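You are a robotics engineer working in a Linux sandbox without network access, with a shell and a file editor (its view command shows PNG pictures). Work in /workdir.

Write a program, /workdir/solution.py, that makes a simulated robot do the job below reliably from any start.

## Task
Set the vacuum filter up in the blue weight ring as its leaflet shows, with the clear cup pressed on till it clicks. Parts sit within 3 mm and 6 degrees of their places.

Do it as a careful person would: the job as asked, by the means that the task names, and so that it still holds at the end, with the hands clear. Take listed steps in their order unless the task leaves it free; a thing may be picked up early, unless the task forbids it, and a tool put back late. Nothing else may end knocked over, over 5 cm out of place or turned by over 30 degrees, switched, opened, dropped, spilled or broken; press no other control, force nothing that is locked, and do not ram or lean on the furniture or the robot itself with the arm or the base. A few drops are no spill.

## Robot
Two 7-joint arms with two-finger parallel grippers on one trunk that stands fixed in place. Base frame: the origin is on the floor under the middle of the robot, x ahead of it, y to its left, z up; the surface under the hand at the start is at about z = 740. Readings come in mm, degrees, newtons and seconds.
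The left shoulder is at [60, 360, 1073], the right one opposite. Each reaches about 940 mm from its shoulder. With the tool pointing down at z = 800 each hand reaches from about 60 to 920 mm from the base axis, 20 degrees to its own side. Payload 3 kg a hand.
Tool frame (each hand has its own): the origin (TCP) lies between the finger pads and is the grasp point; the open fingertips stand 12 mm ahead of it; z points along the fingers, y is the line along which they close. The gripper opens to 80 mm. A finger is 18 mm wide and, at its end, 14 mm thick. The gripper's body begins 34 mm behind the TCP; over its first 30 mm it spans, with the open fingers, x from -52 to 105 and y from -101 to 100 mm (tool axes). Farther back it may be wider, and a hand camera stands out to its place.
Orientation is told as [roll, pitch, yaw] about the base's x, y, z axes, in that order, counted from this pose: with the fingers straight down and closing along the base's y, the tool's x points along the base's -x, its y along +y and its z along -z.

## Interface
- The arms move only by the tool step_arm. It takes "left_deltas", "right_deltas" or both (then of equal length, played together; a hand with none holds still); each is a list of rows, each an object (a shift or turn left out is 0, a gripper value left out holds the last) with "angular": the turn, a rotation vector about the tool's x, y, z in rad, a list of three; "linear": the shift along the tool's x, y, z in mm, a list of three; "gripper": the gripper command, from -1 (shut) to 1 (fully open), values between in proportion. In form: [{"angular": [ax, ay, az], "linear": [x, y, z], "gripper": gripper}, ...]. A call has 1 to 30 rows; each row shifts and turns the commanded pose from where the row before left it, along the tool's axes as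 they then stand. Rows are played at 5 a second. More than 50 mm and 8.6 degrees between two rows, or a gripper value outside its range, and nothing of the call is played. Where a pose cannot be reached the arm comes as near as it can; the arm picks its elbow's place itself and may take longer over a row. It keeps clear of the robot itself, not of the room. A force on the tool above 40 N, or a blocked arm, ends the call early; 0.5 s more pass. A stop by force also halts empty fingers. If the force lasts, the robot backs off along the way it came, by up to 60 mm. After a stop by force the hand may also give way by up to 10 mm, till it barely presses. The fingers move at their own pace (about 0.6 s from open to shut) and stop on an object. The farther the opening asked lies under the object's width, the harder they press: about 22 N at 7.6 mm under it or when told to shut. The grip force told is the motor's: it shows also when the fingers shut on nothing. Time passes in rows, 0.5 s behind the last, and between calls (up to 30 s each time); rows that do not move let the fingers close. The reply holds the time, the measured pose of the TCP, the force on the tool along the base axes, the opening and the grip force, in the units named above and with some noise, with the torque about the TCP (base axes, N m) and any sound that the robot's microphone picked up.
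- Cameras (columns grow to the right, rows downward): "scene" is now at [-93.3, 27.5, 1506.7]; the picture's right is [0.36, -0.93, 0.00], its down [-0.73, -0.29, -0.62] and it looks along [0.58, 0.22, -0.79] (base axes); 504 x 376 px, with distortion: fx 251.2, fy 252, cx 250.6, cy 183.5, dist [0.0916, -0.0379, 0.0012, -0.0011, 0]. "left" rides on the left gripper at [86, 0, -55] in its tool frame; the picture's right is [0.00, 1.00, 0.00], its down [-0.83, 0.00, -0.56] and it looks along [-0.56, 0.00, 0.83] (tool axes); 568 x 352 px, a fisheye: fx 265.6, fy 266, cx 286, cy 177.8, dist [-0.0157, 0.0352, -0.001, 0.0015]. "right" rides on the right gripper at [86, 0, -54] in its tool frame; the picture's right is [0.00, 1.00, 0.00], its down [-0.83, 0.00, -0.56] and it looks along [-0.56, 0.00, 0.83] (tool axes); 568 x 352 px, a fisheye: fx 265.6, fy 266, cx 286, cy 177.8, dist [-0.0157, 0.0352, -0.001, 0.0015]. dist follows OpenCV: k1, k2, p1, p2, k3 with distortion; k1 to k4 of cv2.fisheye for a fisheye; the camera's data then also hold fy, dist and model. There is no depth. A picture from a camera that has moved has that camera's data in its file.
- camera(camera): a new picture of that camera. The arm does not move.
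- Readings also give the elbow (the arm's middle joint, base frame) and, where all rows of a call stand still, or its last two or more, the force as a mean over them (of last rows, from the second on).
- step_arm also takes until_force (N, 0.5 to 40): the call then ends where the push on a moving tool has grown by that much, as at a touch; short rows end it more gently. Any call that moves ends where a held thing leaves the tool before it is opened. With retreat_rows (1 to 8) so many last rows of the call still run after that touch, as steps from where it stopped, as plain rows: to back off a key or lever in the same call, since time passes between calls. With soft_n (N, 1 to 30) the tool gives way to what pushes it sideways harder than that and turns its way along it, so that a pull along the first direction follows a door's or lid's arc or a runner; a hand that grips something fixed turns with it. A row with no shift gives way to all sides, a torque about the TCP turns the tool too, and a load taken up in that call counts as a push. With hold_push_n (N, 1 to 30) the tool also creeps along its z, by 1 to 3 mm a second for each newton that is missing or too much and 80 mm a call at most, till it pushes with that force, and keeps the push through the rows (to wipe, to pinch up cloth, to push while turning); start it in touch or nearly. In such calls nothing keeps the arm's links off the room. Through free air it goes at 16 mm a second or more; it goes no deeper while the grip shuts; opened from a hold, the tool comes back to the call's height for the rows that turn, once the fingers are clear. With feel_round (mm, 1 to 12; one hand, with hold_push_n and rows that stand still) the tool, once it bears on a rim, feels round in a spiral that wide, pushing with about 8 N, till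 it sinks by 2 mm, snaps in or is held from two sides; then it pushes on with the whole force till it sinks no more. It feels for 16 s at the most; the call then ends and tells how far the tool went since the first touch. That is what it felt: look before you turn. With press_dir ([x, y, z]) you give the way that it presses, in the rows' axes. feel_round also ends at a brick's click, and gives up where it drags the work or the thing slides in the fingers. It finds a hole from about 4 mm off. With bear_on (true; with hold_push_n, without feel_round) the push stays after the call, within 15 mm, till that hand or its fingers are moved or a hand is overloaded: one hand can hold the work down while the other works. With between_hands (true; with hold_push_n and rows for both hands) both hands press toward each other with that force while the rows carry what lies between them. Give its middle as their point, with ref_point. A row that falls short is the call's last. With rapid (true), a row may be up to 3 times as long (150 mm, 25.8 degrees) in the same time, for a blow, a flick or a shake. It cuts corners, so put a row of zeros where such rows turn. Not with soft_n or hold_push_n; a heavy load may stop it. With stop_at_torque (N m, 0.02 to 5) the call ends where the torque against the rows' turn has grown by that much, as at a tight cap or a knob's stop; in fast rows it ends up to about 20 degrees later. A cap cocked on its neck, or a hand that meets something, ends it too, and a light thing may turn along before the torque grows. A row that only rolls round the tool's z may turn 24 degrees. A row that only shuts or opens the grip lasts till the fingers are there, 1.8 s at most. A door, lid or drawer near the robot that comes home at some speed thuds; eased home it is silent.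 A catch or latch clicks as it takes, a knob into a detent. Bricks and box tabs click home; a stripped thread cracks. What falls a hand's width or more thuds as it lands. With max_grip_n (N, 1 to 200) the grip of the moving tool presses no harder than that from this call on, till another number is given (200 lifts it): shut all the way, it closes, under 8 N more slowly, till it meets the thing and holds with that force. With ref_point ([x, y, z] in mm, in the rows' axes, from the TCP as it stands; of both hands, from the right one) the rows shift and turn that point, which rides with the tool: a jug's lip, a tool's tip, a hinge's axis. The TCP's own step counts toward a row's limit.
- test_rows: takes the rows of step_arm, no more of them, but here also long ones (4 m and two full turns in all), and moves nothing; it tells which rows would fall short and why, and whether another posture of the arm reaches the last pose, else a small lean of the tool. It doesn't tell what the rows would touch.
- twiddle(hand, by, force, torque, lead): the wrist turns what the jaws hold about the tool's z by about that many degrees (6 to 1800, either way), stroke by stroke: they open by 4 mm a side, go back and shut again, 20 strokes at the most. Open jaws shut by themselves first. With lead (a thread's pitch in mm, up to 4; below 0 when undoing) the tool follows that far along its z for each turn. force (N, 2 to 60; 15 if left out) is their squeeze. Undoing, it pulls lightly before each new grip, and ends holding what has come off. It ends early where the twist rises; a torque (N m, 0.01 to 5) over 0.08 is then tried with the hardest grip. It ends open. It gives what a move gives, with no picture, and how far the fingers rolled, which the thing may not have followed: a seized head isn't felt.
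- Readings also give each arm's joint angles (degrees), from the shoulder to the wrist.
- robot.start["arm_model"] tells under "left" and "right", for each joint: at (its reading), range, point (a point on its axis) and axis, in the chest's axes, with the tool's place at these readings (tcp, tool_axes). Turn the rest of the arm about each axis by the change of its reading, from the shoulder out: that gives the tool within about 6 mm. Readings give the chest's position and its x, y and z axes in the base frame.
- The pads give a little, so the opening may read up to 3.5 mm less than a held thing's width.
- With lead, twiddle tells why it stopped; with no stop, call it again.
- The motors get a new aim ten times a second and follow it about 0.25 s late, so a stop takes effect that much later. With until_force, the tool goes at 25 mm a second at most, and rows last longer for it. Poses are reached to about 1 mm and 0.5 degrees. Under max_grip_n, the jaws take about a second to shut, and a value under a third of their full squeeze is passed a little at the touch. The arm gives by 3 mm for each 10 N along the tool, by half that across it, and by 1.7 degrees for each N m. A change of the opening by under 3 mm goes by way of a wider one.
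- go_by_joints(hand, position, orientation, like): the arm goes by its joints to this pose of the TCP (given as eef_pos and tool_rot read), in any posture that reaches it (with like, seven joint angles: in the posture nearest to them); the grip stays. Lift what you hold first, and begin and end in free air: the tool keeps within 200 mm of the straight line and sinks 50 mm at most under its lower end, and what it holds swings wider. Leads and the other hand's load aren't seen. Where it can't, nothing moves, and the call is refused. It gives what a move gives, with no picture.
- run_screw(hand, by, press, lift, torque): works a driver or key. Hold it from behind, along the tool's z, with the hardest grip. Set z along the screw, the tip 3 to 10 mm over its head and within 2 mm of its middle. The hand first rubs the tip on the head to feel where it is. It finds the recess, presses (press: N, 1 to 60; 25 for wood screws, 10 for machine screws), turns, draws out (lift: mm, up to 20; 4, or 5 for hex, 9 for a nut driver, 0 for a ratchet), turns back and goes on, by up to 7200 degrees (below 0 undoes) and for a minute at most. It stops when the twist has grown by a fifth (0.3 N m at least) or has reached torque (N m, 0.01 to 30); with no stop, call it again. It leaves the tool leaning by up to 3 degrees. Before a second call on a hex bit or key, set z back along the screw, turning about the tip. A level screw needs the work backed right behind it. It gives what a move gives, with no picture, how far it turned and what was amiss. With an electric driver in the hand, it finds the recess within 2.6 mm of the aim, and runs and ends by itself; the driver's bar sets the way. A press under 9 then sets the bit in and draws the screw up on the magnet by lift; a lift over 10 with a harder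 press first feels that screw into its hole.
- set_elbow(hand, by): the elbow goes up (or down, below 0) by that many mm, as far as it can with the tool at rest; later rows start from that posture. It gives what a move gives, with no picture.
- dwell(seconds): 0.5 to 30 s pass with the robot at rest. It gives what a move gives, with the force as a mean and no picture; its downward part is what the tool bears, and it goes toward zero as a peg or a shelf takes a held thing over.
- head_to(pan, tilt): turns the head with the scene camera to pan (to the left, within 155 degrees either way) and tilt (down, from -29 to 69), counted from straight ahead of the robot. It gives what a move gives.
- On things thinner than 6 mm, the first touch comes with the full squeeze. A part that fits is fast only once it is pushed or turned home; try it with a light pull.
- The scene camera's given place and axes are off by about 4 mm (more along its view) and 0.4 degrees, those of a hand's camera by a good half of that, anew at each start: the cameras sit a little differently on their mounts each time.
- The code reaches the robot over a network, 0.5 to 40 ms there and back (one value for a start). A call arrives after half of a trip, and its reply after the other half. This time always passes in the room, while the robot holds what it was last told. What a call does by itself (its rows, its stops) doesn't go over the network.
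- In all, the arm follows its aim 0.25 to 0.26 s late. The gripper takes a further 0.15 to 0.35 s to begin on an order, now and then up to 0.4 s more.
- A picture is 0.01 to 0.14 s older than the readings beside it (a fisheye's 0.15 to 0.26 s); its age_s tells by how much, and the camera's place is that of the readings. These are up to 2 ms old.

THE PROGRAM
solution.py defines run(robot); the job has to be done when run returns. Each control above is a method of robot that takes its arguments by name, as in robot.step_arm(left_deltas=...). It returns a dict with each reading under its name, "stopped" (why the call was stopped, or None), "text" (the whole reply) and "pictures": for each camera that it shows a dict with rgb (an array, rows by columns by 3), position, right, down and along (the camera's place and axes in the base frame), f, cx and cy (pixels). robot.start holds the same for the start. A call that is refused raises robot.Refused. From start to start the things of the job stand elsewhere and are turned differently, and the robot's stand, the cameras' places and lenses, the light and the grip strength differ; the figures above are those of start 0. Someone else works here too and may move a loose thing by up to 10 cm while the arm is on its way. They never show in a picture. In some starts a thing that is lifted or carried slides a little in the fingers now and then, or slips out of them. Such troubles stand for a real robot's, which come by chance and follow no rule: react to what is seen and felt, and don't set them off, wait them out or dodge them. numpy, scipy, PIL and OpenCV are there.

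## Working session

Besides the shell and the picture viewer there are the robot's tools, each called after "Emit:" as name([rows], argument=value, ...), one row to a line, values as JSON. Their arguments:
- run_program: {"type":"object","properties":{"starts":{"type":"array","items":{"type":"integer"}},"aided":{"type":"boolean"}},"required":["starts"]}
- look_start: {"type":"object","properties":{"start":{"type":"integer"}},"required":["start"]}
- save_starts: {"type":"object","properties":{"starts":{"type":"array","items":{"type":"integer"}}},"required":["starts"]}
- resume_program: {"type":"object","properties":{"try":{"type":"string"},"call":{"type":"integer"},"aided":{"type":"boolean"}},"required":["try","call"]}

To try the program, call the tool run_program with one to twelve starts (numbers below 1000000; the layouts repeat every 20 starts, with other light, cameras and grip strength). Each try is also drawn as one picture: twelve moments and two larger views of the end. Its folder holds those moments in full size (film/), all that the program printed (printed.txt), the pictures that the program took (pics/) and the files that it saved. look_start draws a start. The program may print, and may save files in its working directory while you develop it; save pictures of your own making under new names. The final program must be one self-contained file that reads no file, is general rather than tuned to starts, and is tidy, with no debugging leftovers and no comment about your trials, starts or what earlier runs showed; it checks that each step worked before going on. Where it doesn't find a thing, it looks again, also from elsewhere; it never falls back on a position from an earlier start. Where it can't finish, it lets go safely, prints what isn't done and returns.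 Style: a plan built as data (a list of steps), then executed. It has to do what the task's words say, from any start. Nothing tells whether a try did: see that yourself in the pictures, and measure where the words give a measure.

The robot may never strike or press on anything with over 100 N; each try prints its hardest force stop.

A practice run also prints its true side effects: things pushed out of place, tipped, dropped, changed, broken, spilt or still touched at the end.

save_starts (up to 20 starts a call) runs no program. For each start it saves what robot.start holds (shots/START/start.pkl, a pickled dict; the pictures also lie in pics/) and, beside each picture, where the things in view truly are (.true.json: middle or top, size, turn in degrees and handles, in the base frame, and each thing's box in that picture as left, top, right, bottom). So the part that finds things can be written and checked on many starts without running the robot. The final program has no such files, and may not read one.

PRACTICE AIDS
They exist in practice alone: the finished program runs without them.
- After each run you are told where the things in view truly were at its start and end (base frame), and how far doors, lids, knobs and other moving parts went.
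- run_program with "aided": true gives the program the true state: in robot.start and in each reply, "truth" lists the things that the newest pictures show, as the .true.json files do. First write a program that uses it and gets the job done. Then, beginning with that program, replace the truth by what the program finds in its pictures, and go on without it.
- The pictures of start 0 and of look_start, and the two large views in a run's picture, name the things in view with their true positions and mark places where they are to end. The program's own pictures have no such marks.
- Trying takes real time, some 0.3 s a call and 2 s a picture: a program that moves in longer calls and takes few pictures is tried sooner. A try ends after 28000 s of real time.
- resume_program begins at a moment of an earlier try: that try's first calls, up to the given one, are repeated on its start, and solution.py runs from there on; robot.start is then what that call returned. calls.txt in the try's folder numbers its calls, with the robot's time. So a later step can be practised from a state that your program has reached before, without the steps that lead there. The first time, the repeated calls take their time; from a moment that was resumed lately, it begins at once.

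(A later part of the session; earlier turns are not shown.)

```bash
cd /workdir; cat dev/p1.py
```

```text
"""Set up the vacuum filter in its weight ring, as the leaflet shows.

Lengths are in mm and angles in degrees, in the robot's base frame. Every part is a body of
revolution; the hand cameras find it by its colour and measure it by its outline.
"""
import re
from dataclasses import dataclass, replace
from functools import cached_property
from itertools import product

import cv2
import numpy as np
from scipy import ndimage, signal
from scipy.spatial.transform import Rotation

TABLE = 740.0
UP = np.array([0.0, 0.0, 1.0])


# ------------------------------------------------------------------------------------ the parts

@dataclass(frozen=True)
class Part:
    name: str
    colour: str
    profile: tuple              # outer shape: (radius, height over the foot), from the foot upward
    probes: tuple               # slices (radius, height) that show the colour, the widest first
    grips: tuple = ()           # bands (height, width) to hold it by; only the first leaves its seat free
    rims: tuple = ()            # circles (radius, height) that show inside the outline
    bore: tuple = ()            # the recess in its top: (radius, height), from the top downward
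    tilts: tuple = (0,)         # at which it comes to rest on a table, the most upright first
    tips: tuple = ()            # the tilts at which it tips over from each of these to the next
    rest: float = 0.0           # height of the foot over the table where the part is laid out
    stem: float = 0.0           # the length that sticks in its stand
    side_arm: tuple = (0, 0)    # how far it reaches from the axis, and its height
    sure: float = 0.55          # the share of its outline that has to show where it is expected
    proof: tuple = (0.7, 0.4)   # the shares of its outline and colour that have to show anywhere else

    @property
    def height(self):
        return self.profile[-1][1]

    @property
    def radius(self):
        return max(r for r, _ in self.profile)

    @property
    def flat(self):
        """Plates are the same on both sides."""
        return self.height < 8

    @cached_property
    def _distances(self):
        section = np.zeros((4 * int(self.height + 100), 8 * int(self.radius + 50)), np.uint8)
        middle = section.shape[1] // 2
        side = [(4 * r, 4 * (h + 50)) for r, h in self.profile + self.bore]
        corners = [(middle + r, h) for r, h in side] + [(middle - r, h) for r, h in side[::-1]]
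        cv2.fillPoly(section, [np.round(corners).astype(np.int32)], 1)
        inside, outside = ndimage.distance_transform_edt(section), ndimage.distance_transform_edt(1 - section)
        return (outside - np.maximum(inside - 1, 0))[:, middle:] / 4

    def distance(self, pose, points):
        """How far each point is from the part (below 0 inside it; only true up to 50)."""
        local = (points - pose.foot) @ pose.frame
        cells = [4 * (local[..., 2] + 50), 4 * np.hypot(local[..., 0], local[..., 1])]
        return ndimage.map_coordinates(self._distances, cells, order=1, mode='nearest')

    def hull(self, pose):
        """Points on the circles of the profile."""
        angles = np.linspace(0, 2 * np.pi, 16, endpoint=False)
        return pose.place(np.array([(r * np.cos(a), r * np.sin(a), h) for r, h in self.profile for a in angles]))

    def lowest(self, pose):
        return min(pose.at(h)[2] - r * np.hypot(*pose.axis[:2]) for r, h in self.profile)

    def middle(self, pose):
        return pose.at(self.height / 2)

    def plain(self, pose):
        """The same pose with a level second axis, and with a plate counted as lying on its foot."""
        if self.flat and pose.tilt > 90:
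            pose = Pose(pose.at(self.height), -pose.frame)
        return Pose(pose.foot, leaning(pose.tilt, np.degrees(np.arctan2(pose.axis[1], pose.axis[0]))))

    def settles(self, tilt):
        """The tilt at which it comes to rest if it is let go at this one."""
        return self.tilts[np.searchsorted(self.tips, tilt)]


RING = Part('weight ring', 'blue', profile=((60, 0), (60, 25.3)), probes=((60, 25),))
FLASK = Part('flask', 'green glass',
             profile=((30.6, 0), (32.9, 3), (32.6, 11.5), (14.9, 69.4), (14.8, 104.2)),
             probes=((32, 5), (23, 38), (14.5, 102)), grips=((96, 29.5), (7, 65.5)),
             rims=((30.3, 4.2), (14.5, 104.2)), tilts=(0, 92, 101), tips=(33, 96), side_arm=(39, 82),
             sure=0.3, proof=(0.28, 0.15))
BUNG = Part('bung', 'red',
            profile=((9.2, 0), (10.7, 14.5), (17.8, 14.5), (17.8, 23)),
            probes=((18, 19),), grips=((19, 35.5), (6, 19.5)), rims=((5.5, 22),),
            bore=((6.3, 23), (5, 21.5), (5, 10)), tilts=(0, 60, 90, 180), tips=(26, 80, 111))
BASE = Part('funnel base', 'white',
            profile=((3.7, 0), (4.7, 1.5), (4.7, 30), (12, 30), (26.2, 44.6), (26.2, 48.3), (29.8, 48.5), (29.8, 50),
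                     (26.1, 51.6), (26.1, 59.6)),
            probes=((29, 51), (26, 59)), grips=((49.5, 58.5), (12, 9.8)), rims=((22.9, 59), (19.5, 53)),
            bore=((22.9, 59.6), (22.9, 53)), tilts=(62, 111, 180), tips=(92, 118),
            rest=6, stem=30, sure=0.45, proof=(0.52, 0.1))
SIEVE = Part('sieve', 'blue',
             profile=((21.2, 0), (21.8, 0.7), (21.8, 3.7)),
             probes=((22, 3),), grips=((1.8, 43),), rest=50)
DISC = Part('filter disc', 'cream',
            profile=((21.2, 0), (21.7, 0.7), (21.7, 6)),
            probes=((22, 4),), grips=((3, 43),), rest=50, proof=(0.7, 0.35))
CUP = Part('cup', 'blue glass',
           profile=((29.8, 0), (29.8, 15.8), (24.5, 16.5), (24.5, 68.4)),
           probes=((29.5, 12), (24, 67)), grips=((48, 48.5), (7, 59.5)), rims=((24.5, 68.4), (21.4, 11.2)),
           tilts=(0, 96, 180), tips=(38, 140), sure=0.36, proof=(0.36, 0.2))
LID = Part('lid', 'green',
           profile=((20.3, 0), (20.3, 7.4), (26.4, 7.4), (27.1, 9), (26.4, 10.4), (7.5, 10.4), (7.5, 27.2)),
           probes=((27, 8),), grips=((21.5, 15), (9, 53.5), (3, 40.5)), tilts=(0, 138, 180), tips=(80, 160))


@dataclass
class Pose:
    """Where a part is: the middle of its foot, and its axes (the third is the one it is round about)."""
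    foot: np.ndarray
    frame: np.ndarray

    @property
    def axis(self):
        return self.frame[:, 2]

    @property
    def tilt(self):
        return angle_between(self.axis, UP)

    def at(self, height):
        return self.foot + height * self.axis

    def place(self, points):
        return self.foot + points @ self.frame.T

    def shifted(self, by):
        return Pose(self.foot + by, self.frame)

    def spun(self, angle):
        return Pose(self.foot, self.frame @ leaning(0, angle))


def unit(v):
    return v / (np.linalg.norm(v, axis=-1, keepdims=True) + 1e-12)


def angle_between(a, b):
    return float(np.degrees(np.arccos(np.clip(np.dot(unit(a), unit(b)), -1, 1))))


def turn(rotvec):
    return Rotation.from_rotvec(rotvec, degrees=True).as_matrix()


def ramp(value, low, high):
    return np.clip((value - low) / (high - low), 0, 1)


def upright(xy, z):
    return Pose(np.array([xy[0], xy[1], z], float), np.eye(3))


def leaning(tilt, heading):
    """Axes whose third leans from the vertical toward the heading, and whose second is level."""
    (ct, ch), (st, sh) = np.cos(np.radians([tilt, heading])), np.sin(np.radians([tilt, heading]))
    return np.array([[ch * ct, -sh, ch * st], [sh * ct, ch, sh * st], [-st, 0, ct]])


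# --------------------------------------------------------------------------------- the pictures

class Camera:
    """A hand camera: how it sits on the tool, and how the bare table looks in it."""
    PLACE = np.array([85.7, 0.0, -54.0])
    AXES = Rotation.from_euler('xyz', [-34.2, 0, 90], degrees=True).as_matrix()

    def __init__(self):
        self.error = np.zeros(6)
        self.table_rgb = None

    def mount(self):
        return self.PLACE + self.error[:3], self.AXES @ turn(self.error[3:])


class View:
    """One picture of a hand camera, placed by the tool's own readings."""

    def __init__(self, camera, picture, tcp, axes, gap):
        self.camera, self.lens, self.tcp, self.axes, self.gap = camera, picture, tcp, axes, gap
        self.rgb = picture['rgb'].astype(np.float32) + 4
        self.clear = self._clear_of_hand()
        if camera.table_rgb is None:
            camera.table_rgb = self._table_colour()
        red, green, blue = np.moveaxis(self.rgb / camera.table_rgb, -1, 0)
        self.slopes = self._slopes(np.dstack([red - green, blue - green, (red + green + blue) / 3]))
        red, green, blue = np.moveaxis(np.log(cv2.GaussianBlur(self.rgb, (0, 0), 0.9) / camera.table_rgb), -1, 0)
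        self.tones = red - green, blue - green, (red + green + blue) / 3

    @property
    def eye(self):
        return self.tcp + self.axes @ self.camera.mount()[0]

    def project(self, points):
        place, axes = self.camera.mount()
        ray = ((points - self.tcp) @ self.axes - place) @ axes
        off = np.hypot(ray[..., 0], ray[..., 1]) + 1e-9
        theta = np.minimum(np.arctan2(off, ray[..., 2]), 1.5)
        scale = theta * np.polyval([*self.lens['dist'][3::-1], 1], theta ** 2) / off
        return np.stack([self.lens['f'] * scale * ray[..., 0] + self.lens['cx'],
                         self.lens['fy'] * scale * ray[..., 1] + self.lens['cy']], -1)

    @staticmethod
    def sample(image, pixels):
        pixels = pixels.astype(np.float32)
        return cv2.remap(image, pixels[..., 0], pixels[..., 1], cv2.INTER_LINEAR)

    def lookup(self, image, points):
        return ndimage.map_coordinates(image, self.project(points).T[::-1], order=0)

    def _clear_of_hand(self):
        """1 where the picture shows the room, 0 on the hand itself and beyond the lens's rim."""
        rows, cols = np.indices(self.rgb.shape[:2])
        clear = (np.hypot(cols - self.lens['cx'], rows - self.lens['cy']) < 288) & (rows < 325)
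        clear = clear.astype(np.uint8)
        for side in (-1, 1):
            inner = self.gap / 2 - 3
            corners = np.array([(x, side * y, z) for x in (-13, 14)
                                for y, z in ((inner, 15), (inner + 24, 15), (inner, -40), (125, -30))])
            hull = cv2.convexHull(self.project(self.tcp + corners @ self.axes.T).round().astype(np.int32))
            cv2.fillConvexPoly(clear, hull, 0)
        return clear.astype(np.float32)

    def _slopes(self, image):
        """The image's gradients across and down, in units of each channel's grain."""
        smooth = cv2.GaussianBlur(image, (0, 0), 0.9)
        slopes = [cv2.Sobel(smooth, -1, 1, 0), cv2.Sobel(smooth, -1, 0, 1)]
        grain = 2.5 * np.percentile(np.abs(slopes[0][self.clear > 0]), 35, axis=0).astype(np.float32) + 1e-3
        return [slope / grain for slope in slopes]

    def _table_colour(self):
        """The mean of the grey pixels that lie around the hand on the table's plane."""
        pixels = self.project(grid_points(self.tcp[:2] - 200, self.tcp[:2] + 200, 4, TABLE))
        colours = self.sample(cv2.blur(self.rgb, (5, 5)), pixels)[self.sample(self.clear, pixels) > 0.99]
        logs = np.log(colours)
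        middle = np.median(logs[np.ptp(logs, axis=1) < 0.35], axis=0)
        for spread in (0.06, 0.03):
            middle = logs[(np.ptp(logs - middle, axis=1) < spread) & (abs(logs - middle).mean(1) < 0.25)].mean(0)
        return np.exp(middle).astype(np.float32)

    def shows(self, colour):
        """For each pixel, how much it looks like that colour (about 0 to 1)."""
        rg, bg, light = self.tones
        if colour == 'blue':
            return ramp(bg, 0.2, 0.45) * ramp(bg - rg, 0.3, 0.6) * ramp(bg + rg, -0.2, 0.0)
        if colour == 'red':
            return ramp(rg, 0.35, 0.7) * ramp(bg, -0.7, -0.5)
        if colour == 'green':
            return ramp(-rg, 0.15, 0.45) * ramp(-bg, 0.15, 0.4)
        if colour == 'cream':
            return ramp(np.hypot(rg - 0.07, bg + 0.19), 0.11, 0.06) * ramp(light, -0.1, 0.6)
        if colour == 'white':
            return ramp(np.hypot(rg - 0.02, bg + 0.03), 0.09, 0.05) * ramp(light, -0.1, 0.4)
        if colour == 'paper':
            return ramp(abs(rg), 0.16, 0.12) * ramp(abs(bg), 0.19, 0.15) * ramp(light, -0.1, 0.1)
        if colour == 'table':
            return ramp(np.hypot(rg, bg), 0.07, 0.045) * ramp(light, -0.9, -0.7) * ramp(light, 0.5, 0.4)
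        tint = {'green glass': (-0.085, -0.028), 'blue glass': (-0.042, 0.01)}[colour]
        along = (rg * tint[0] + bg * tint[1]) / np.dot(tint, tint)
        return np.clip(along, 0, 1) * ramp(np.hypot(rg - tint[0], bg - tint[1]), 0.075, 0.03) * ramp(light, -0.7, -0.45)


def grid_points(low, high, step, z):
    xs, ys = np.meshgrid(np.arange(low[0], high[0], step), np.arange(low[1], high[1], step), indexing='ij')
    return np.dstack([xs, ys, np.full(xs.shape, z)])


def disc_mean(image, outer, inner=-1.0, order=0):
    """The mean of an image over a disc or an annulus around each cell (radii in cells).

    With order 2 the image holds doubled gradient angles, and the mean tells how well they run round the cell.
    """
    span = np.arange(-int(outer) - 1, int(outer) + 2)
    spoke = span[:, None] + 1j * span
    kernel = ramp(abs(spoke), outer + 0.5, outer - 0.5) * ramp(abs(spoke), inner - 0.5, inner + 0.5)
    kernel = kernel / kernel.sum() * np.exp(-1j * order * np.angle(spoke))
    return signal.fftconvolve(image, kernel if order else kernel.real, 'same').real


def likely_places(part, views, z, low, high, step=2.5):
    """Places in the box where the colours and round edges suit the part, upright with its foot at z: best first."""
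    border = int(part.radius / step) + 5
    low, high = np.subtract(low, border * step), np.add(high, border * step)
    total = weight = 0.0
    for view in views:
        shown = view.shows(part.colour).astype(np.float32)
        seen, score = [], 0.0
        for radius, height in part.probes:
            pixels = view.project(grid_points(low, high, step, z + height))
            clear = view.sample(view.clear, pixels)
            layer = view.sample(shown, pixels) * clear
            if not seen:
                band = (radius + 12) / step, (radius + 4) / step
                score = -disc_mean(layer, *band) / (disc_mean(clear, *band) + 0.02)
            seen.append(disc_mean(clear, radius / step))
            slopes = np.gradient(view.sample(view.tones[2], pixels))
            doubled = (slopes[0] + 1j * slopes[1]) ** 2
            rounded = disc_mean(clear * doubled / (abs(doubled) + 2e-4), radius / step + 0.7, radius / step - 0.7, 2)
            inside = disc_mean(layer, (radius - 1) / step) / (seen[-1] + 0.02)
            score = score + (inside + ndimage.maximum_filter(rounded, 2)) / len(part.probes)
        trust = ramp(np.mean(seen, axis=0), 0.6, 0.95)
        total, weight = total + trust * score, weight + trust
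    score = total / np.maximum(weight, 1.0)
    best = (score == ndimage.maximum_filter(score, 13)) & (score > 0.1)
    cells = border + np.argwhere(best[border:-border, border:-border])
    return sorted(((float(score[tuple(cell)]), low + step * cell) for cell in cells), key=lambda place: -place[0])
```

```bash
cd /workdir; cat dev/p2.py dev/p3.py
```

```text
# --------------------------------------------------------------------------- fitting the outline

def blocked(part, pose, points, eye, both_ways=False):
    """Whether the part lies on the sight line in front of each point (or, both ways, also behind it)."""
    toward = unit(eye - points)
    reach = np.hypot(part.radius, part.height / 2)
    nearest = np.sum((part.middle(pose) - points) * toward, axis=1)
    steps = nearest[:, None] + np.arange(-reach, reach, 1.0)
    inside = part.distance(pose, points[:, None] + steps[..., None] * toward[:, None]) < -0.3
    return np.any(inside & (both_ways | (steps > 0)), axis=1)


def edge_points(part, pose, view, others):
    """The points of the part at which the view should show an edge, with their tangents (part's frame)."""
    eye = view.eye
    local = (eye - pose.foot) @ pose.frame
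    spacing = max(1.5, np.linalg.norm(local) / 110)
    points, tangents, outer = [], [], []
    for number, (radius, height) in enumerate(part.profile + part.rims):
        angles = np.linspace(0, 2 * np.pi, int(2 * np.pi * radius / spacing) + 4, endpoint=False)
        cos, sin = np.cos(angles), np.sin(angles)
        points += [np.column_stack([radius * cos, radius * sin, np.full(len(cos), height)])]
        tangents += [np.column_stack([-sin, cos, 0 * cos])]
        outer += [number < len(part.profile)] * len(cos)
    for (r0, h0), (r1, h1) in zip(part.profile, part.profile[1:]):
        graze = (r0 + (r1 - r0) * (local[2] - h0) / (h1 - h0 + 1e-9)) / (np.hypot(*local[:2]) + 1e-9)
        count = int(np.hypot(r1 - r0, h1 - h0) / spacing)
        for side in (-1, 1) if abs(graze) < 1 and count else ():
            angle = np.arctan2(local[1], local[0]) + side * np.arccos(graze)
            start, end = (np.array([r * np.cos(angle), r * np.sin(angle), h]) for r, h in ((r0, h0), (r1, h1)))
            points += [start + np.outer((np.arange(count) + 0.5) / count, end - start)]
            tangents += [np.tile(unit(end - start), (count, 1))]
            outer += [True] * count
    points, tangents, outer = np.vstack(points), np.vstack(tangents), np.array(outer)
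    world = pose.place(points)
    keep = (view.lookup(view.clear, world) > 0) & (world[:, 2] > TABLE - 1)
    keep[outer] &= ~blocked(part, pose, world[outer], eye, both_ways=True)
    if 'glass' not in part.colour:
        keep[~outer] &= ~blocked(part, pose, world[~outer], eye)
    for other, other_pose in others:
        keep &= ~blocked(other, other_pose, world, eye)
    return points[keep], tangents[keep]


def edge_pixels(pose, view, points, tangents):
    """Where edge points lie in the picture, and their normals there."""
    pixels = view.project(pose.place(points))
    return pixels, unit(view.project(pose.place(points + 0.1 * tangents)) - pixels)[:, ::-1] * [1, -1]


def edge_strength(view, pixels, normals, offsets):
    """How clearly an edge crosses each normal at each offset, in units of the picture's grain."""
    spots = pixels[:, None] + offsets[None, :, None] * normals[:, None]
    across, down = (view.sample(slope, spots) for slope in view.slopes)
    nx, ny = normals[:, 0, None, None], normals[:, 1, None, None]
    strength = np.linalg.norm(across * nx + down * ny, axis=-1) - np.linalg.norm(across * ny - down * nx, axis=-1)
    return np.maximum(strength, 0) * view.sample(view.clear, spots)


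@dataclass
class Fit:
    pose: Pose
    support: float      # the share of the outline that lies on an edge of the pictures
    points: int


def align(part, views, pose_of, count, others=()):
    """Lay the part's outline on the pictures' edges; pose_of turns `count` standard scores into a pose."""
    def measure(scores, offsets):
        strengths, gains = [np.zeros((0, len(offsets)))], [np.zeros((0, count))]
        for view in views:
            pose = pose_of(scores)
            points, tangents = edge_points(part, pose, view, others)
            if len(points) < 8:
                continue
            pixels, normals = edge_pixels(pose, view, points, tangents)
            strengths.append(edge_strength(view, pixels, normals, offsets))
            moved = [view.project(pose_of(scores + 0.01 * step).place(points)) for step in np.eye(count)]
            gains.append(100 * np.sum((np.array(moved) - pixels) * normals, axis=-1).T)
        return np.vstack(strengths), np.vstack(gains)

    scores, support = np.zeros(count), np.zeros(0)
    draws = np.random.default_rng(0).uniform(-2, 2, (1000 * min(count, 4), count))
    for spread, blur in ((1.0, 2.0), (0.35, 1.0), (0.12, 0.5)):
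        offsets = np.arange(-40, 40.1, 0.5)
        strength, gain = measure(scores, offsets)
        if not len(gain):
            return Fit(pose_of(scores), 0.0, 0)
        merit = ndimage.gaussian_filter1d(np.log1p(strength / 3), blur, axis=1)
        cells = np.clip(np.round(2 * spread * gain @ draws.T).astype(int) + 80, 0, 160)
        tried = scores + spread * draws
        scores = tried[np.argmax(np.take_along_axis(merit, cells, axis=1).mean(0) - 0.004 * np.sum(tried ** 2, axis=1))]
    for width in (2.5, 2.0, 1.5, 1.5):
        offsets = np.arange(-width, width + 0.01, 0.25)
        strength, gain = measure(scores, offsets)
        peak = strength.argmax(axis=1)
        crest = strength ** 2 * (abs(offsets - offsets[peak, None]) < 0.6)
        found = crest @ offsets / (crest.sum(axis=1) + 1e-9)
        clarity = ramp(strength.max(axis=1, initial=0), 1.5, 4) * (abs(offsets[peak]) < width)
        step = np.zeros(count)
        for _ in range(5):
            weight = clarity / (1 + ((found - gain @ step) / 0.6) ** 2)
            normal = gain.T @ (weight[:, None] * gain) + np.eye(count)
            step = np.linalg.solve(normal, gain.T @ (weight * found) - scores)
        scores = scores + step
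        support = clarity * ramp(abs(found - gain @ step), 1.4, 0.7)
    return Fit(pose_of(scores), float(support.sum() / max(len(support), 30)), len(support))


def fit_pose(part, views, guess, shifts, turns=(), pivot=None, others=()):
    """Refine a guess that may be off by about the given shifts, and turns about the pivot."""
    shifts, turns = np.reshape(shifts, (-1, 3)), np.reshape(turns, (-1, 3))
    pivot = guess.foot if pivot is None else pivot

    def pose_of(scores):
        rotation = turn(scores[len(shifts):] @ turns)
        return Pose(pivot + rotation @ (guess.foot - pivot) + scores[:len(shifts)] @ shifts, rotation @ guess.frame)

    return align(part, views, pose_of, len(shifts) + len(turns), others)


def sideways(amount):
    return amount * np.eye(3)[:2]


def calibrate(camera, views, guess):
    """Find how the camera sits on the tool from views of the ring at several turns and heights."""
    def pose_of(scores):
        camera.error = scores[2:] * [2, 2, 2, 0.2, 0.2, 0.2]
        return guess.shifted(scores[:2] @ sideways(3))

    return align(RING, views, pose_of, 8)


def resting(part, xy, frame):
    """The pose in which the part, so turned, touches the table with its middle over the spot."""
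    pose = Pose(np.r_[xy, 0] - part.height / 2 * frame[:, 2], frame)
    return pose.shifted((TABLE - part.lowest(pose)) * UP)


def likeness_fields(part, view):
    """The blurred share of the part's colour; and its gradient with the edges' doubled directions."""
    shown = cv2.GaussianBlur(view.shows(part.colour).astype(np.float32), (0, 0), 2.5)
    doubled = np.sum((view.slopes[0] + 1j * view.slopes[1]) ** 2, axis=-1)
    doubled = ndimage.gaussian_filter(doubled / (abs(doubled) + 12), 2.0)
    edges = np.dstack([*np.gradient(6 * shown)[::-1], doubled.real, doubled.imag]) * view.clear[..., None]
    return shown, edges.astype(np.float32)


def best_shift(part, views, fields, pose, shifts):
    """Slide the part's outline over the views; return the best score and the pose that has it."""
    score = np.zeros(len(shifts))
    core = np.array([pose.at(height) for _, height in part.probes])
    for view, (shown, edges) in zip(views, fields):
        points, tangents = edge_points(part, pose.shifted(shifts.mean(0)), view, ())
        if len(points) >= 20:
            some = np.linspace(0, len(points) - 1, 40).astype(int)
            nx, ny = edge_pixels(pose, view, points[some], tangents[some])[1].T
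            e = view.sample(edges, view.project(shifts[:, None] + pose.place(points[some]))).transpose(2, 0, 1)
            score += np.mean(abs(e[0] * nx + e[1] * ny) + e[2] * (nx ** 2 - ny ** 2) + e[3] * 2 * nx * ny, axis=1)
            score += 0.5 * view.sample(shown, view.project(shifts[:, None] + core)).mean(axis=1)
    return score.max(), pose.shifted(shifts[score.argmax()])


def refit(part, views, pose, others, spread=2.0):
    """Refine a pose: along the table if the part lies as it does on a table, else in every way."""
    settled = abs(part.lowest(pose) - TABLE) < 0.01 and min(abs(pose.tilt - tilt) for tilt in part.tilts) < 0.01
    if settled or pose.tilt < 0.01:
        return fit_pose(part, views, pose, sideways(spread), 2 * spread * UP, part.middle(pose), others)
    return fit_pose(part, views, pose, spread * np.eye(3), 2 * spread * pose.frame.T[:2], part.middle(pose), others)


def any_pose(part, views, spot, rises, others, possible):
    """The best possible fit near the spot, with the part lying in any way on the table or about one of the rises higher."""
    fields = [likeness_fields(part, view) for view in views]

    def best_guesses(tilts, heights, count):
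        shifts = np.vstack([grid_points((-27, -27), (28, 28), 3, height).reshape(-1, 3) for height in heights])
        guesses = [best_shift(part, views, fields, resting(part, spot, leaning(tilt, heading)), shifts) for tilt in tilts
                   for heading in np.linspace(0, 360, max(1, round(24 * np.sin(np.radians(tilt)))), endpoint=False)]
        return [pose for _, pose in sorted(guesses, key=lambda guess: -guess[0])[:count]]

    settled = [pose for tilt in part.tilts for pose in best_guesses([tilt], [0], 2)] + best_guesses([0], [part.rest], 1)
    fits = [(0.1, refit(part, views, pose, others, 3)) for pose in settled]
    fits += [(0.0, fit_pose(part, views, pose, 3 * np.eye(3), 6 * pose.frame.T[:2], part.middle(pose), others))
             for pose in best_guesses(range(0, 91 if part.flat else 181, 15), rises, 6)]
    fits = [(bonus + fit.support, fit) for bonus, fit in fits
            if fit.points >= 90 and part.lowest(fit.pose) > TABLE - 2 and possible(fit.pose)]
    return max(fits, key=lambda entry: entry[0], default=(0, None))[1]


def colour_share(part, views, pose):
    """How much of the part's colour the views show where it is thought to be."""
    points = part.hull(pose)
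    points += 0.3 * (part.middle(pose) - points)
    shown = sum(view.lookup(view.shows(part.colour) * view.clear, points).sum() for view in views)
    return shown / (sum(view.lookup(view.clear, points).sum() for view in views) + 1)


# ------------------------------------------------------------------------------ what is in the way

class Clutter:
    """The things on the table that are no parts of the filter, as a field of distances."""
    LOW, HIGH, STEP = np.array([100.0, -700.0]), np.array([1050.0, 700.0]), 5.0
    LOW_THINGS, STAND, PEG_RADIUS, LEAFLET_HEIGHT, LEAFLET_SLOPE = 88, 40, 12, 275, 1.8

    def __init__(self, views, places):
        cells = grid_points(self.LOW, self.HIGH, self.STEP, TABLE)
        spots = np.array([pose.foot for pose in places.values()])
        bare = [self._bare_table(view, spots) for view in views]
        self.front = spots[:, 0].min() - 40
        self.heights = self._carve(views, bare, cells, on_table=cells[..., 0] > self.front)
        for part, pose in places.items():
            reach, ground = (58, self.STAND) if part.rest else (part.radius + 20, 0)
            aside = np.linalg.norm(cells[..., :2] - pose.foot[:2], axis=-1)
            self.heights[aside < reach] = np.minimum(self.heights[aside < reach], ground)
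            if part.rest > self.STAND:
                self.heights[aside < self.PEG_RADIUS] = part.rest + 1
        self._raise_leaflets(views, bare, cells)
        levels = np.arange(0, self.LEAFLET_HEIGHT + 60, self.STEP)
        free = levels >= self.heights[..., None]
        self.distances = self.STEP * (ndimage.distance_transform_edt(free) + ~free - ndimage.distance_transform_edt(~free))

    @staticmethod
    def _bare_table(view, spots):
        """The smooth grey regions of the picture that lie around the given spots."""
        light = cv2.GaussianBlur(view.tones[2], (0, 0), 0.7)
        smooth = (view.shows('table') * view.clear > 0.5) & (np.hypot(*np.gradient(light)) < 0.022)
        regions, count = ndimage.label(ndimage.binary_opening(smooth, iterations=2))
        around = np.vstack([grid_points(spot[:2] - 80, spot[:2] + 80, 8, TABLE).reshape(-1, 3) for spot in spots])
        hits = np.bincount(view.lookup(regions, around), minlength=count + 1)
        hits[0] = 0
        return ndimage.binary_dilation((hits > 0.3 * hits.max())[regions], np.ones((3, 3))).astype(np.float32)

    def _carve(self, views, bare, cells, on_table):
        """Each cell stands as high as no view sees bare table through it."""
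        heights, standing = np.zeros(cells.shape[:2]), on_table.copy()
        for height in range(4, self.LOW_THINGS, 8):
            seen = [view.lookup(mask, cells[standing] + height * UP) for view, mask in zip(views, bare)]
            standing[standing] = np.sum(seen, axis=0) == 0
            heights[standing] = height + 4
        return heights * ndimage.binary_opening(heights > 0, np.ones((3, 3)))

    def _raise_leaflets(self, views, bare, cells):
        """Wide white things are leaflets, which lean back from their front edge."""
        white = seen = 0.0
        for view, mask in zip(views, bare):
            pixels = view.project(cells)
            white = white + view.sample((view.shows('paper') * view.clear * (1 - mask)).astype(np.float32), pixels)
            seen = seen + view.sample(view.clear, pixels)
        paper = ndimage.binary_closing((white > 0.5 * seen) & (self.heights > 0), np.ones((3, 15)))
        paper = ndimage.binary_dilation(ndimage.binary_opening(paper, np.ones((4, 30))), np.ones((3, 3)),
                                        iterations=10, mask=self.heights > 44)
        behind = np.maximum.accumulate(paper, axis=0)
        depth = ndimage.maximum_filter1d(np.cumsum(behind, axis=0), 7, axis=1) * self.STEP
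        self.heights = np.where(behind, np.minimum(self.LEAFLET_SLOPE * depth, self.LEAFLET_HEIGHT), self.heights)

    def distance(self, points):
        cells = (points - [*self.LOW, TABLE]) / self.STEP
        return ndimage.map_coordinates(self.distances, np.moveaxis(cells, -1, 0), order=1, mode='nearest')
```

```bash
cd /workdir; cat dev/p4.py
```

```text
# ------------------------------------------------------------------------------------- the arms

class Setback(Exception):
    """Something did not go as meant; the step may be tried again."""


STILL = {'linear': [0, 0, 0]}
FINGERS_DOWN = np.diag([-1.0, 1.0, -1.0])


def tool_axes(angles):
    return Rotation.from_euler('xyz', angles, degrees=True).as_matrix() @ FINGERS_DOWN


def tool_angles(axes):
    return Rotation.from_matrix(axes @ FINGERS_DOWN).as_euler('xyz', degrees=True)


def wrapped(angle):
    return (angle + 180) % 360 - 180


def alike(one, other):
    """Whether two poses (tcp, axes) of a tool are much the same."""
    return np.linalg.norm(one[0] - other[0]) < 25 and np.abs(one[1] - other[1]).max() < 0.3


class Link:
    """The robot's controls, with the latest readings and the number of clicks heard."""

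    def __init__(self, robot):
        self.robot, self.readings, self.clicks = robot, dict(robot.start), 0

    def call(self, control, **arguments):
        try:
            reply = getattr(self.robot, control)(**arguments)
        except self.robot.Refused as refusal:
            raise Setback(f'{control} was refused: {refusal}') from refusal
        self.readings.update(reply)
        self.clicks += bool(re.search('heard:.*(snap|click)', reply.get('text', '')))
        return reply


class Arm:
    """One arm with its gripper and camera."""
    UPPER_ARM, FOREARM, WRIST_BACK, WRIST_ASIDE, FINGERTIP = 327.0, 393.0, 207.0, 88.0, 12.0
    BODY = np.array([(x, y, z) for x in np.linspace(-52, 105, 12) for y in np.linspace(-101, 101, 15)
                     for z in (-34, -64, -94) if z == -34 or x in (-52, 105) or abs(y) == 101])
    FINGER = np.array([(x, y, z) for x in (-9, 0, 9) for y, z in ((0, 12), (14, 12), (18, -4), (30, -18), (45, -30))])

    def __init__(self, link, side):
        self.link, self.side, self.camera = link, side, Camera()
        outward = 1 if side == 'left' else -1
        self.shoulder = np.array([60.0, 360.0 * outward, 1073.0])
        self.rest = np.array([380.0, 500.0 * outward, 1080.0])
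        self.first_posture = list(link.readings[side + '_joint angles'])

    @property
    def tcp(self):
        return np.array(self.link.readings[self.side + '_eef_pos'], float)

    @property
    def axes(self):
        return tool_axes(self.link.readings[self.side + '_tool_rot'])

    @property
    def gap(self):
        return self.link.readings[self.side + '_finger_gap']

    def bearing(self, point):
        """The direction and the level distance of a point from the shoulder."""
        dx, dy = point[:2] - self.shoulder[:2]
        return np.degrees(np.arctan2(dy, dx)), np.hypot(dx, dy)

    def wrist(self, tcp, axes):
        """With the elbow up: the wrist's centre, the direction from it to the elbow, and the elbow's axis."""
        back = self.shoulder - tcp
        centre = tcp - self.WRIST_BACK * axes[:, 2] + self.WRIST_ASIDE * unit(back - back @ axes[:, 2] * axes[:, 2])
        home, span = unit(self.shoulder - centre), np.linalg.norm(self.shoulder - centre)
        across = unit(np.array([-home[1], home[0], 0]))
        cos = np.clip((self.FOREARM ** 2 + span ** 2 - self.UPPER_ARM ** 2) / (2 * self.FOREARM * span), -1, 1)
        return centre, cos * home + np.sqrt(1 - cos ** 2) * np.cross(home, across), across

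    def effort(self, tcp, axes):
        """How stretched, folded or wound up the arm is in this pose and just above it; infinite if out of reach."""
        twist = abs(wrapped(np.degrees(np.arctan2(-axes[0, 1], axes[1, 1])) - self.bearing(tcp)[0]))
        other_arm = np.linalg.norm((np.array([self.shoulder, self.rest]) * [1, -1, 1] - tcp)[:, :2], axis=1).min()
        if twist > 135 or axes[2, 2] > -0.3 or other_arm < 250:
            return np.inf
        centre, forearm, across = self.wrist(tcp, axes)
        spans = [np.linalg.norm(centre + rise * UP - self.shoulder) for rise in (0, 90)]
        bent_back = np.degrees(np.arcsin(np.cross(axes[:, 2], forearm) @ across)) + 12
        if max(spans) > 703 or min(spans) < 225 or bent_back > 28:
            return np.inf
        excess = (max(spans) - 600) / 60, (330 - min(spans)) / 40, (bent_back - 5) / 10, (320 - other_arm) / 30
        return np.sum(np.maximum(excess, 0) ** 2) + (twist / 100) ** 2

    def fingers(self, tcp, axes, gap):
        finger = self.FINGER + [0, gap / 2, 0]
        return tcp + np.vstack([finger, finger * [1, -1, 1]]) @ axes.T

    def shape(self, tcp, axes, gap):
        """The fingers, the gripper's body and the wrist, each as points with a radius around them."""
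        centre, forearm, across = self.wrist(tcp, axes)
        joints = [tcp - 150 * axes[:, 2]] + [centre + along * forearm + aside * across
                                             for along in (0, 70, 140) for aside in (-70, 0, 70)]
        return (self.fingers(tcp, axes, gap), 0), (tcp + self.BODY @ axes.T, 0), (np.array(joints), 58)

    def over_table(self, tcp, axes, gap):
        """Whether the hand stays clear of the table."""
        return self.fingers(tcp, axes, gap)[:, 2].min() > TABLE + 0.5 and tcp[2] + min(self.BODY @ axes[2]) > TABLE + 4

    def route(self, start, end, step, swing=7.5):
        """Poses (tcp, axes) from start to end, swinging round the shoulder so that the wrist never winds up."""
        ends = []
        for tcp, axes in (start, end):
            (heading, distance), (roll, pitch, yaw) = self.bearing(tcp), tool_angles(axes)
            ends.append(np.array([heading, distance, tcp[2], roll, pitch, wrapped(yaw - heading)]))
        change = ends[1] - ends[0]
        length = np.linalg.norm([np.radians(change[0]) * max(ends[0][1], ends[1][1]), change[1], change[2]])
        angle = abs(change[3]) + abs(change[4]) + abs(change[5] + change[0])
        return [(np.r_[self.shoulder[:2] + distance * leaning(0, heading)[:2, 0], z], tool_axes([roll, pitch, twist + heading]))
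                for heading, distance, z, roll, pitch, twist in np.linspace(*ends, int(max(length / step, angle / swing)) + 2)]

    def rows(self, goals, step, swing=7.5):
        """The rows that lead through the goals, each a pose (tcp, axes)."""
        poses = [(self.tcp, self.axes)]
        for goal in goals:
            poses += self.route(poses[-1], goal, step, swing)[1:]
        return [{'linear': ((end - start) @ frame).tolist(),
                 'angular': Rotation.from_matrix(frame.T @ end_frame).as_rotvec().tolist()}
                for (start, frame), (end, end_frame) in zip(poses, poses[1:])]

    def reaches(self, tcp, axes):
        """Whether the arm can go over to the pose, down to it, and away again."""
        height = max(self.tcp[2], tcp[2] + 70)
        above = np.r_[tcp[:2], height], axes
        rows = self.rows([(np.r_[self.tcp[:2], height], self.axes), above, (tcp, axes), above, (self.rest, FINGERS_DOWN)], 150, 30)
        return 'fall short' not in self.link.call('test_rows', **{self.side + '_deltas': rows[:30]})['text']

    def play(self, rows, **options):
        """Play rows; return whether they ended at the touch that was asked for."""
        for first in range(0, len(rows), 30):
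            stopped = self.link.call('step_arm', **{self.side + '_deltas': rows[first:first + 30]}, **options)['stopped']
            if stopped and 'as was asked' in stopped:
                return True
            if stopped:
                slipped = 'left the tool' in stopped
                raise Setback(f'the {self.side} hand has ' + ('lost what it held' if slipped else 'met something'))
        return False

    def move(self, tcp, axes=None, step=40, within=6.0):
        """Move through free air, and correct till the tool is that near."""
        axes = self.axes if axes is None else axes
        for _ in range(4):
            if np.linalg.norm(self.tcp - tcp) < within and np.abs(self.axes - axes).max() < 0.01 * within:
                return
            self.play(self.rows([(tcp, axes)], step) + [STILL, STILL])
        if np.linalg.norm(self.tcp - tcp) > 6 or np.abs(self.axes - axes).max() > 0.06:
            raise Setback(f'the {self.side} arm does not get to {np.round(tcp)}')

    def feel(self, tcp, axes, force, step=4):
        """Move slowly till the push has grown by the force; return whether it did."""
        return self.play(self.rows([(tcp, axes)], step), until_force=force)

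    def descend(self, tcp, axes, within):
        """Come down close to things, stopping at any touch."""
        if self.tcp[2] - tcp[2] > 5 and self.feel(tcp, axes, 6, 5):
            raise Setback(f'the {self.side} hand has met something')
        self.move(tcp, axes, 20, within)

    def open(self, gap):
        self.play([{'gripper': float(np.clip(gap / 40 - 1, -1, 1))}, STILL])

    def close(self):
        self.play([{'gripper': -1}, STILL, STILL])

    def look(self):
        self.link.call('dwell', seconds=0.6)
        picture = self.link.call('camera', camera=self.side)['pictures'][self.side]
        return View(self.camera, picture, self.tcp, self.axes, self.gap)


@dataclass
class Hold:
    """A part in a gripper, or a way to take it: its pose in the tool's frame and its width between the fingers."""
    arm: Arm
    part: Part
    width: float
    local: Pose
    rough: bool = False  # pinched anyhow, so that the part may turn in the fingers
    failures: int = 0    # how often the part has not gone into its place in this hold

    @property
    def opening(self):
        return min(self.width + 22, 80)

    def pose(self, tcp=None, axes=None):
        """Where the part is, with the tool in that pose or where it stands."""
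        tcp, axes = (self.arm.tcp, self.arm.axes) if tcp is None else (tcp, axes)
        return Pose(tcp + axes @ self.local.foot, axes @ self.local.frame)

    def tool(self, pose):
        """Where the tool is, with the part in that pose."""
        axes = pose.frame @ self.local.frame.T
        return pose.foot - axes @ self.local.foot, axes

    def set_pose(self, pose):
        self.local = Pose((pose.foot - self.arm.tcp) @ self.arm.axes, self.arm.axes.T @ pose.frame)

    def is_firm(self):
        return abs(self.arm.gap - self.width) < 3
```

```bash
cd /workdir; sed -n 1,360p dev/p5.py
```

```text
# ------------------------------------------------------------------------------------ the bench

SURVEY = {'left': ((380, 320), (620, 320), (620, 40)), 'right': ((380, 40), (380, -240), (620, -240))}
SAFE_HEIGHT = 1070
MOST_STRAIN = 130
WORK_AREA = np.array([200, -520]), np.array([880, 560])


class Bench:
    """What is known of the table, and how the arms get about over it."""

    def __init__(self, robot):
        self.link = Link(robot)
        self.arms = [Arm(self.link, side) for side in ('left', 'right')]
        self.places = {}        # part: its pose as last known, unless it is in a hand
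        self.astray = set()     # the parts that may no longer be there
        self.stack = [RING]     # the parts that are in place, from the bottom up
        self.hold = None
        self.clutter = None
        self.surveyed = False
        self.overviews = 0
        self.reached_for = []   # the tool poses in which a hand has gone for a part

    def holds(self, arm):
        return self.hold is not None and self.hold.arm is arm

    def lose(self, part, pose):
        self.places[part] = pose
        self.astray.add(part)

    def seat(self, step):
        return self.places[step.onto].shifted(step.seat * UP)

    def top(self):
        return max(self.places[part].at(part.height)[2] for part in self.stack)

    def stacked(self):
        return [(part, self.places[part]) for part in self.stack]

    def others(self, part):
        """The parts that may hide this one."""
        known = list(self.places.items()) + ([(self.hold.part, self.hold.pose())] if self.hold else [])
        return [(other, pose) for other, pose in known if other is not part and 'glass' not in other.colour]

    def distance_to_parts(self, points, spare=()):
        """How far each point is from the parts, each taken as a row of columns."""
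        nearest = np.full(len(points), 500.0)
        for part, pose in self.places.items():
            if part not in spare:
                outline = part.profile if pose.tilt > 20 else ((part.radius, part.height),)
                radii, heights = np.array(outline + (part.side_arm,)).T
                centres = pose.at(heights[:, None])
                aside = np.linalg.norm(points[:, None, :2] - centres[:, :2], axis=-1) - radii
                above = points[:, None, 2] - centres[:, 2] - radii * np.hypot(*pose.axis[:2])
                outside = np.hypot(np.maximum(aside, 0), np.maximum(above, 0))
                nearest = np.minimum(nearest, np.min(outside + np.minimum(np.maximum(aside, above), 0), axis=1))
        return nearest

    def distance(self, points, spare=()):
        return np.minimum(self.clutter.distance(points), self.distance_to_parts(points, spare))

    def strain(self, arm, tcp, axes, gap, close=()):
        """How bad a pose of the hand is; close lists parts, with their poses, that the fingers are to work at."""
        effort = arm.effort(tcp, axes)
        if effort == np.inf or not arm.over_table(tcp, axes, gap):
            return np.inf
        for (points, radius), wanted, least in zip(arm.shape(tcp, axes, gap), (12, 22, 30), (0, 3, 3)):
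            room = self.distance_to_parts(points, [part for part, _ in close]).min() - radius
            near = min([points[:, 2].min() - TABLE - radius] + [part.distance(pose, points).min() for part, pose in close])
            if room < 1 or near < least:
                return np.inf
            room = min(room, self.clutter.distance(points).min() - radius)
            effort += (max(0, wanted - room) / 6) ** 2 + 20 * (room < 2) + (least > 0) * (max(0, 14 - near) / 4) ** 2
        return effort

    def staleness(self, tcp, axes):
        """A cost that keeps the hands from trying the same thing over and over."""
        return 10 * sum(alike((tcp, axes), old) for old in self.reached_for)

    def travel(self, arm, tcp, axes):
        """Go up, across and down, no higher than the hand and what it holds need."""
        def clear(point, frame):
            bodies = list(arm.shape(point, frame, arm.gap))
            if self.holds(arm):
                bodies.append((self.hold.part.hull(self.hold.pose(point, frame)), 0))
            return all(min(self.distance(points).min(), points[:, 2].min() - TABLE) - radius > 18
                       for points, radius in bodies)

        height = max(arm.tcp[2], tcp[2])
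        while self.clutter and height < SAFE_HEIGHT and not all(clear(*pose) for pose in arm.route(
                (np.r_[arm.tcp[:2], height], arm.axes), (np.r_[tcp[:2], height], axes), 15)):
            height += 8
        step = 30 if self.holds(arm) else 42
        arm.move(np.r_[arm.tcp[:2], height], step=step)
        arm.move(np.r_[tcp[:2], height], axes, step)
        arm.move(tcp, axes, step)

    def withdraw(self, arm):
        """Take the arm aside, by its joints if it has got into a corner."""
        if np.linalg.norm(arm.tcp - arm.rest) < 20:
            return
        if abs(self.link.readings[arm.side + '_joint angles'][4]) < 120 and arm.reaches(arm.rest, FINGERS_DOWN):
            self.travel(arm, arm.rest, FINGERS_DOWN)
        else:
            arm.play(arm.rows([(np.r_[arm.tcp[:2], SAFE_HEIGHT + 30], arm.axes)], 40))
            self.link.call('go_by_joints', hand=arm.side, position=arm.rest.tolist(), orientation=[0, 0, 0],
                           like=arm.first_posture)

    def make_way(self, arm):
        for other in self.arms:
            if other is not arm:
                self.withdraw(other)

    def best_reachable(self, options):
        """Of options (cost, arm, tcp, axes, ...), the cheapest that its arm can get to, or None."""
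        missed = []
        for option in sorted((option for option in options if option[0] < np.inf), key=lambda option: option[0]):
            arm, tcp, axes = option[1:4]
            if len(missed) < 16 and not any(arm is other and alike((tcp, axes), pose) for other, pose in missed):
                self.make_way(arm)
                if arm.reaches(tcp, axes):
                    return option
                note('unreach', None, None, arm.side, tcp, tool_angles(axes), self.link.readings['text'][:170])
                missed.append((arm, (tcp, axes)))
        return None

    def free_spots(self, arm):
        """A few roomy places (cost, xy) on the table within easy reach of the arm."""
        cells = grid_points((self.clutter.front + 50, -330), (760, 340), 15, TABLE + 10).reshape(-1, 3)
        room = np.minimum(self.distance(cells), 110) + 0.4 * np.minimum(self.distance(cells + 60 * UP), 150)
        efforts = [arm.effort(cell, tool_axes([0, 0, arm.bearing(cell)[0]])) for cell in cells]
        costs = (170 - room) / 3 + 3 * np.array(efforts) + abs(cells[:, 1]) / 40
        spots = []
        for best in np.argsort(costs):
            if len(spots) < 5 and all(np.linalg.norm(cells[best, :2] - xy) > 55 for _, xy in spots):
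                spots.append((costs[best], cells[best, :2]))
        return spots


# --------------------------------------------------------------------------------------- looking

def overview(bench):
    """Pictures of the whole work area, each time from somewhere else."""
    views, aside = [], (0, 1, -1)[bench.overviews % 3]
    bench.overviews += 1
    for arm in bench.arms:
        if not bench.holds(arm):
            bench.make_way(arm)
            for x, y in SURVEY[arm.side]:
                bench.travel(arm, np.array([x, y + 60 * aside, SAFE_HEIGHT]), tool_axes([0, 8, 15 * aside]))
                views.append(arm.look())
    return views


def look_at(bench, point, height, count):
    """Pictures of a point from several sides, taken from about that height over it."""
    views = []
    for _ in range(count):
        options = []
        for arm, twist, rise, back in product(bench.arms, range(-120, 121, 30), (0, 40, 80, 130), (40, 110)):
            if not bench.holds(arm):
                axes = tool_axes([0, 0, arm.bearing(point)[0] + twist])
                tcp = point + back * axes[:, 0] + (height + rise) * UP
                again = sum(12 * max(0, view.axes[:, 0] @ axes[:, 0]) ** 2 for view in views)
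                cost = rise / 20 + back / 35 + again + 3 * (np.linalg.norm(arm.tcp - arm.rest) < 20)
                options.append((cost + bench.strain(arm, tcp, axes, 80), arm, tcp, axes))
        option = bench.best_reachable([option for option in options if option[0] < 50])
        if option:
            _, arm, tcp, axes = option
            bench.travel(arm, tcp, axes)
            views.append(arm.look())
    return views


def find_standing(part, views):
    """The best fit of the part anywhere in the work area, standing as it is laid out."""
    z = TABLE + part.rest
    found = [(score, fit_pose(part, views, upright(xy, z), sideways(4)))
             for score, xy in likely_places(part, views, z, *WORK_AREA)[:3]]
    if not found:
        raise Setback(f'the {part.name} is not to be seen')
    return max(found, key=lambda entry: entry[0] + entry[1].support)[1]


def calibrate_at_ring(bench, arm):
    """Find how the camera sits on this hand."""
    bench.make_way(arm)
    ring = bench.places[RING]
    heading, distance = arm.bearing(ring.foot)
    spot = ring.foot[:2] - max(0, distance - 690) * unit(ring.foot[:2] - arm.shoulder[:2])
    views = []
    for twist, height in ((-45, 260), (-45, 145), (45, 145), (45, 260)):
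        bench.travel(arm, np.r_[spot, TABLE + height], tool_axes([0, 0, heading + twist]))
        views.append(arm.look())
    fit = calibrate(arm.camera, views, ring)
    note('cal', RING, fit, arm.camera.error)
    if fit.support < 0.7:
        arm.camera.error = np.zeros(6)
        raise Setback('the weight ring is not where it was seen')
    bench.places[RING] = fit.pose


def survey(bench):
    """Find all parts and the clutter, and calibrate the hand cameras."""
    for arm in bench.arms:
        arm.move(np.r_[arm.tcp[:2], max(arm.tcp[2], SAFE_HEIGHT)])
        arm.open(80)
    views = overview(bench)
    bench.places = {part: find_standing(part, views).pose for part in [RING] + [step.part for step in PLAN]}
    bench.clutter = Clutter(views, bench.places)
    for arm in bench.arms[::-1]:
        calibrate_at_ring(bench, arm)
    for step in PLAN:
        bench.places[step.part] = fit_pose(step.part, views, bench.places[step.part], sideways(2)).pose
    bench.surveyed = True


def suspects(bench, part, views, low, high):
    """Spots in the box where the part may stand or lie, best first."""
    size = min(part.radius, 0.45 * part.height + 8)
    lying = replace(part, probes=((0.8 * size, size),))
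    found = [(score - 0.4 * (bench.clutter.distance(np.r_[xy, z + 10][None])[0] <= 0), xy)
             for shape, z in {(part, TABLE), (part, TABLE + part.rest), (lying, TABLE)}
             for score, xy in likely_places(shape, views, z, low, high)[:8]]
    taken = [(pose.foot[:2], other.radius + 12) for other, pose in bench.places.items()
             if other.colour == part.colour and other not in bench.astray]
    spots = []
    for _, xy in sorted(found, key=lambda entry: -entry[0]):
        if all(np.linalg.norm(xy - spot) > reach for spot, reach in taken):
            spots.append(xy)
            taken.append((xy, 25))
    return spots


def identify(bench, part, spot, rises):
    """Look closely whether the part is at the spot, in whatever pose; if so, note its place."""
    def possible(pose):
        points = part.hull(pose)
        upper = points[points[:, 2] >= part.middle(pose)[2]]
        free = all(other.distance(known, upper).min() > -3 for other, known in bench.places.items()
                   if other not in bench.astray and other is not part)
        grounded = min(abs(part.lowest(pose) - TABLE - rest) for rest in (0, part.rest)) < 2
        return free and (grounded or bench.distance(points, [part]).min() < 12)

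    views = look_at(bench, np.r_[spot, TABLE + rises[0]], max(part.height + 50, 125), 3)
    fit = any_pose(part, views, spot, rises, bench.others(part), possible) if views else None
    if fit is None:
        return False
    share = colour_share(part, views, fit.pose)
    note('identify', part, fit, 'at', spot, 'share %.2f' % share)
    if fit.support < part.proof[0] or share < part.proof[1]:
        return False
    bench.places[part] = upright(fit.pose.foot, fit.pose.foot[2]) if fit.pose.tilt < 2.5 else fit.pose
    bench.astray.remove(part)
    return True


def find(bench, step):
    """Look for a part that has gone astray: on the stack, around where it was last, then all over the table."""
    part = step.part
    near = part.middle(bench.places[part])[:2]
    if step.onto in bench.stack and np.linalg.norm(near - bench.seat(step).foot[:2]) < 50:
        seat = bench.seat(step).foot
        if identify(bench, part, seat[:2], np.arange(seat[2], bench.top() + 8, 6) - TABLE):
            return
    tried = []
    for everywhere in (False, True):
        views = overview(bench) if everywhere else look_at(bench, np.r_[near, TABLE], 270, 3)
        spots = suspects(bench, part, views, *(WORK_AREA if everywhere else (near - 200, near + 200)))
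        spots = [spot for spot in spots if all(np.linalg.norm(spot - old) > 20 for old in tried)]
        for spot in spots[:4 if everywhere else 2]:
            tried.append(spot)
            if identify(bench, part, spot, range(0, 57, 7)):
                return
    raise Setback(f'the {part.name} is not to be found')


def is_seated(bench, step, pose):
    part = step.part
    return np.linalg.norm(part.middle(pose) - part.middle(bench.seat(step))) < 2.6 and pose.tilt < 5.5


def check_seated(bench, step, views):
    """Whether the views show the part in its place; if so, note exactly where."""
    part, seat, others = step.part, bench.seat(step), bench.others(step.part)
    fit = fit_pose(part, views, seat, 1.5 * np.eye(3), sideways(2.5), part.middle(seat), others)
    note('placed', part, fit, 'off', part.middle(fit.pose) - part.middle(seat))
    if fit.support < part.sure or not is_seated(bench, step, fit.pose):
        return False
    bench.places[part] = fit_pose(part, views, seat, sideways(1.5), others=others).pose
    return True


def check_stack(bench):
    """Find the ring again, and count parts that are no longer in place on it as astray."""
    ring = bench.places[RING]
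    views = look_at(bench, ring.foot, bench.top() - TABLE + 70, 2)
    fit = fit_pose(RING, views, ring, sideways(3), others=bench.others(RING))
    if fit.support < RING.sure:
        fit = find_standing(RING, overview(bench))
    note('ring', RING, fit)
    if fit.support < RING.sure:
        raise Setback('the weight ring is not to be found')
    shift = fit.pose.foot - ring.foot
    if np.linalg.norm(shift) > 1.5:
        for part in bench.stack:
            bench.places[part] = bench.places[part].shifted(shift)
    if np.linalg.norm(shift) > 10:
        views = look_at(bench, fit.pose.foot, bench.top() - TABLE + 70, 2)
    for step in reversed(PLAN[:len(bench.stack) - 1]):
        if not step.covered:
            if check_seated(bench, step, views):
                break
            while step.part in bench.stack:
                bench.astray.add(bench.stack.pop())


# -------------------------------------------------------------------------------------- handling

def ways_to_hold(arm, part, band, lean):
    """Holds by that band with the tool leaning so much from the part's axis, the deepest first."""
    height, width = band
    axes = tool_axes([0, lean, 0])
    for ahead in (3.5, 6, 8.5, 10.8):
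        tcp = height * UP - ahead * axes[:, 2]
        if part.flat:
            tcp += 4 * np.sign(lean) * axes[:, 0]
            tcp[2] += height + ahead - arm.FINGERTIP - arm.fingers(tcp, axes, width)[:, 2].min()
        fingers = arm.fingers(tcp, axes, width + 4)
        over_side_arm = fingers[np.hypot(*fingers.T[:2]) < part.side_arm[0], 2] - part.side_arm[1]
        if part.distance(upright((0, 0), 0), fingers).min() > 1.2 and (all(over_side_arm > 5) or all(over_side_arm < -5)):
            yield ahead, Hold(arm, part, width, Pose(-tcp @ axes, axes.T))


def ways_to_seat(bench, step, hold, spacing=10):
    """Options (cost, arm, tcp, axes) with which the held part stands in its place."""
    if hold.width != step.part.grips[0][1]:
        return []
    tools = [hold.tool(bench.seat(step).spun(spin)) for spin in range(0, 360, spacing)]
    close = bench.stacked() + [(step.part, bench.seat(step))]
    return [(bench.strain(hold.arm, *tool, hold.opening, close), hold.arm, *tool) for tool in tools]


def ways_to_take(bench, hold, pose):
    """Options (cost, tcp, axes, pose) with which the hand gets that hold, the fingers closing level."""
    part, options = hold.part, []
    on_stack = np.linalg.norm((part.middle(pose) - bench.places[RING].foot)[:2]) < FLASK.radius
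    close = bench.stacked() if on_stack else []
    for spun in (pose.spun(spin) for spin in range(0, 360, 10)):
        if abs(spun.frame[2, 1]) < 0.12:
            tool = hold.tool(spun)
            cost = bench.strain(hold.arm, *tool, hold.opening, close + [(part, spun)])
            options.append((cost + bench.staleness(*tool), *tool, spun))
    return [option for option in options if option[0] < MOST_STRAIN]


def ways_to_release(hold):
    """Options (cost, pose) with which the hand can let go of the part on a table; the more upright, the cheaper."""
```

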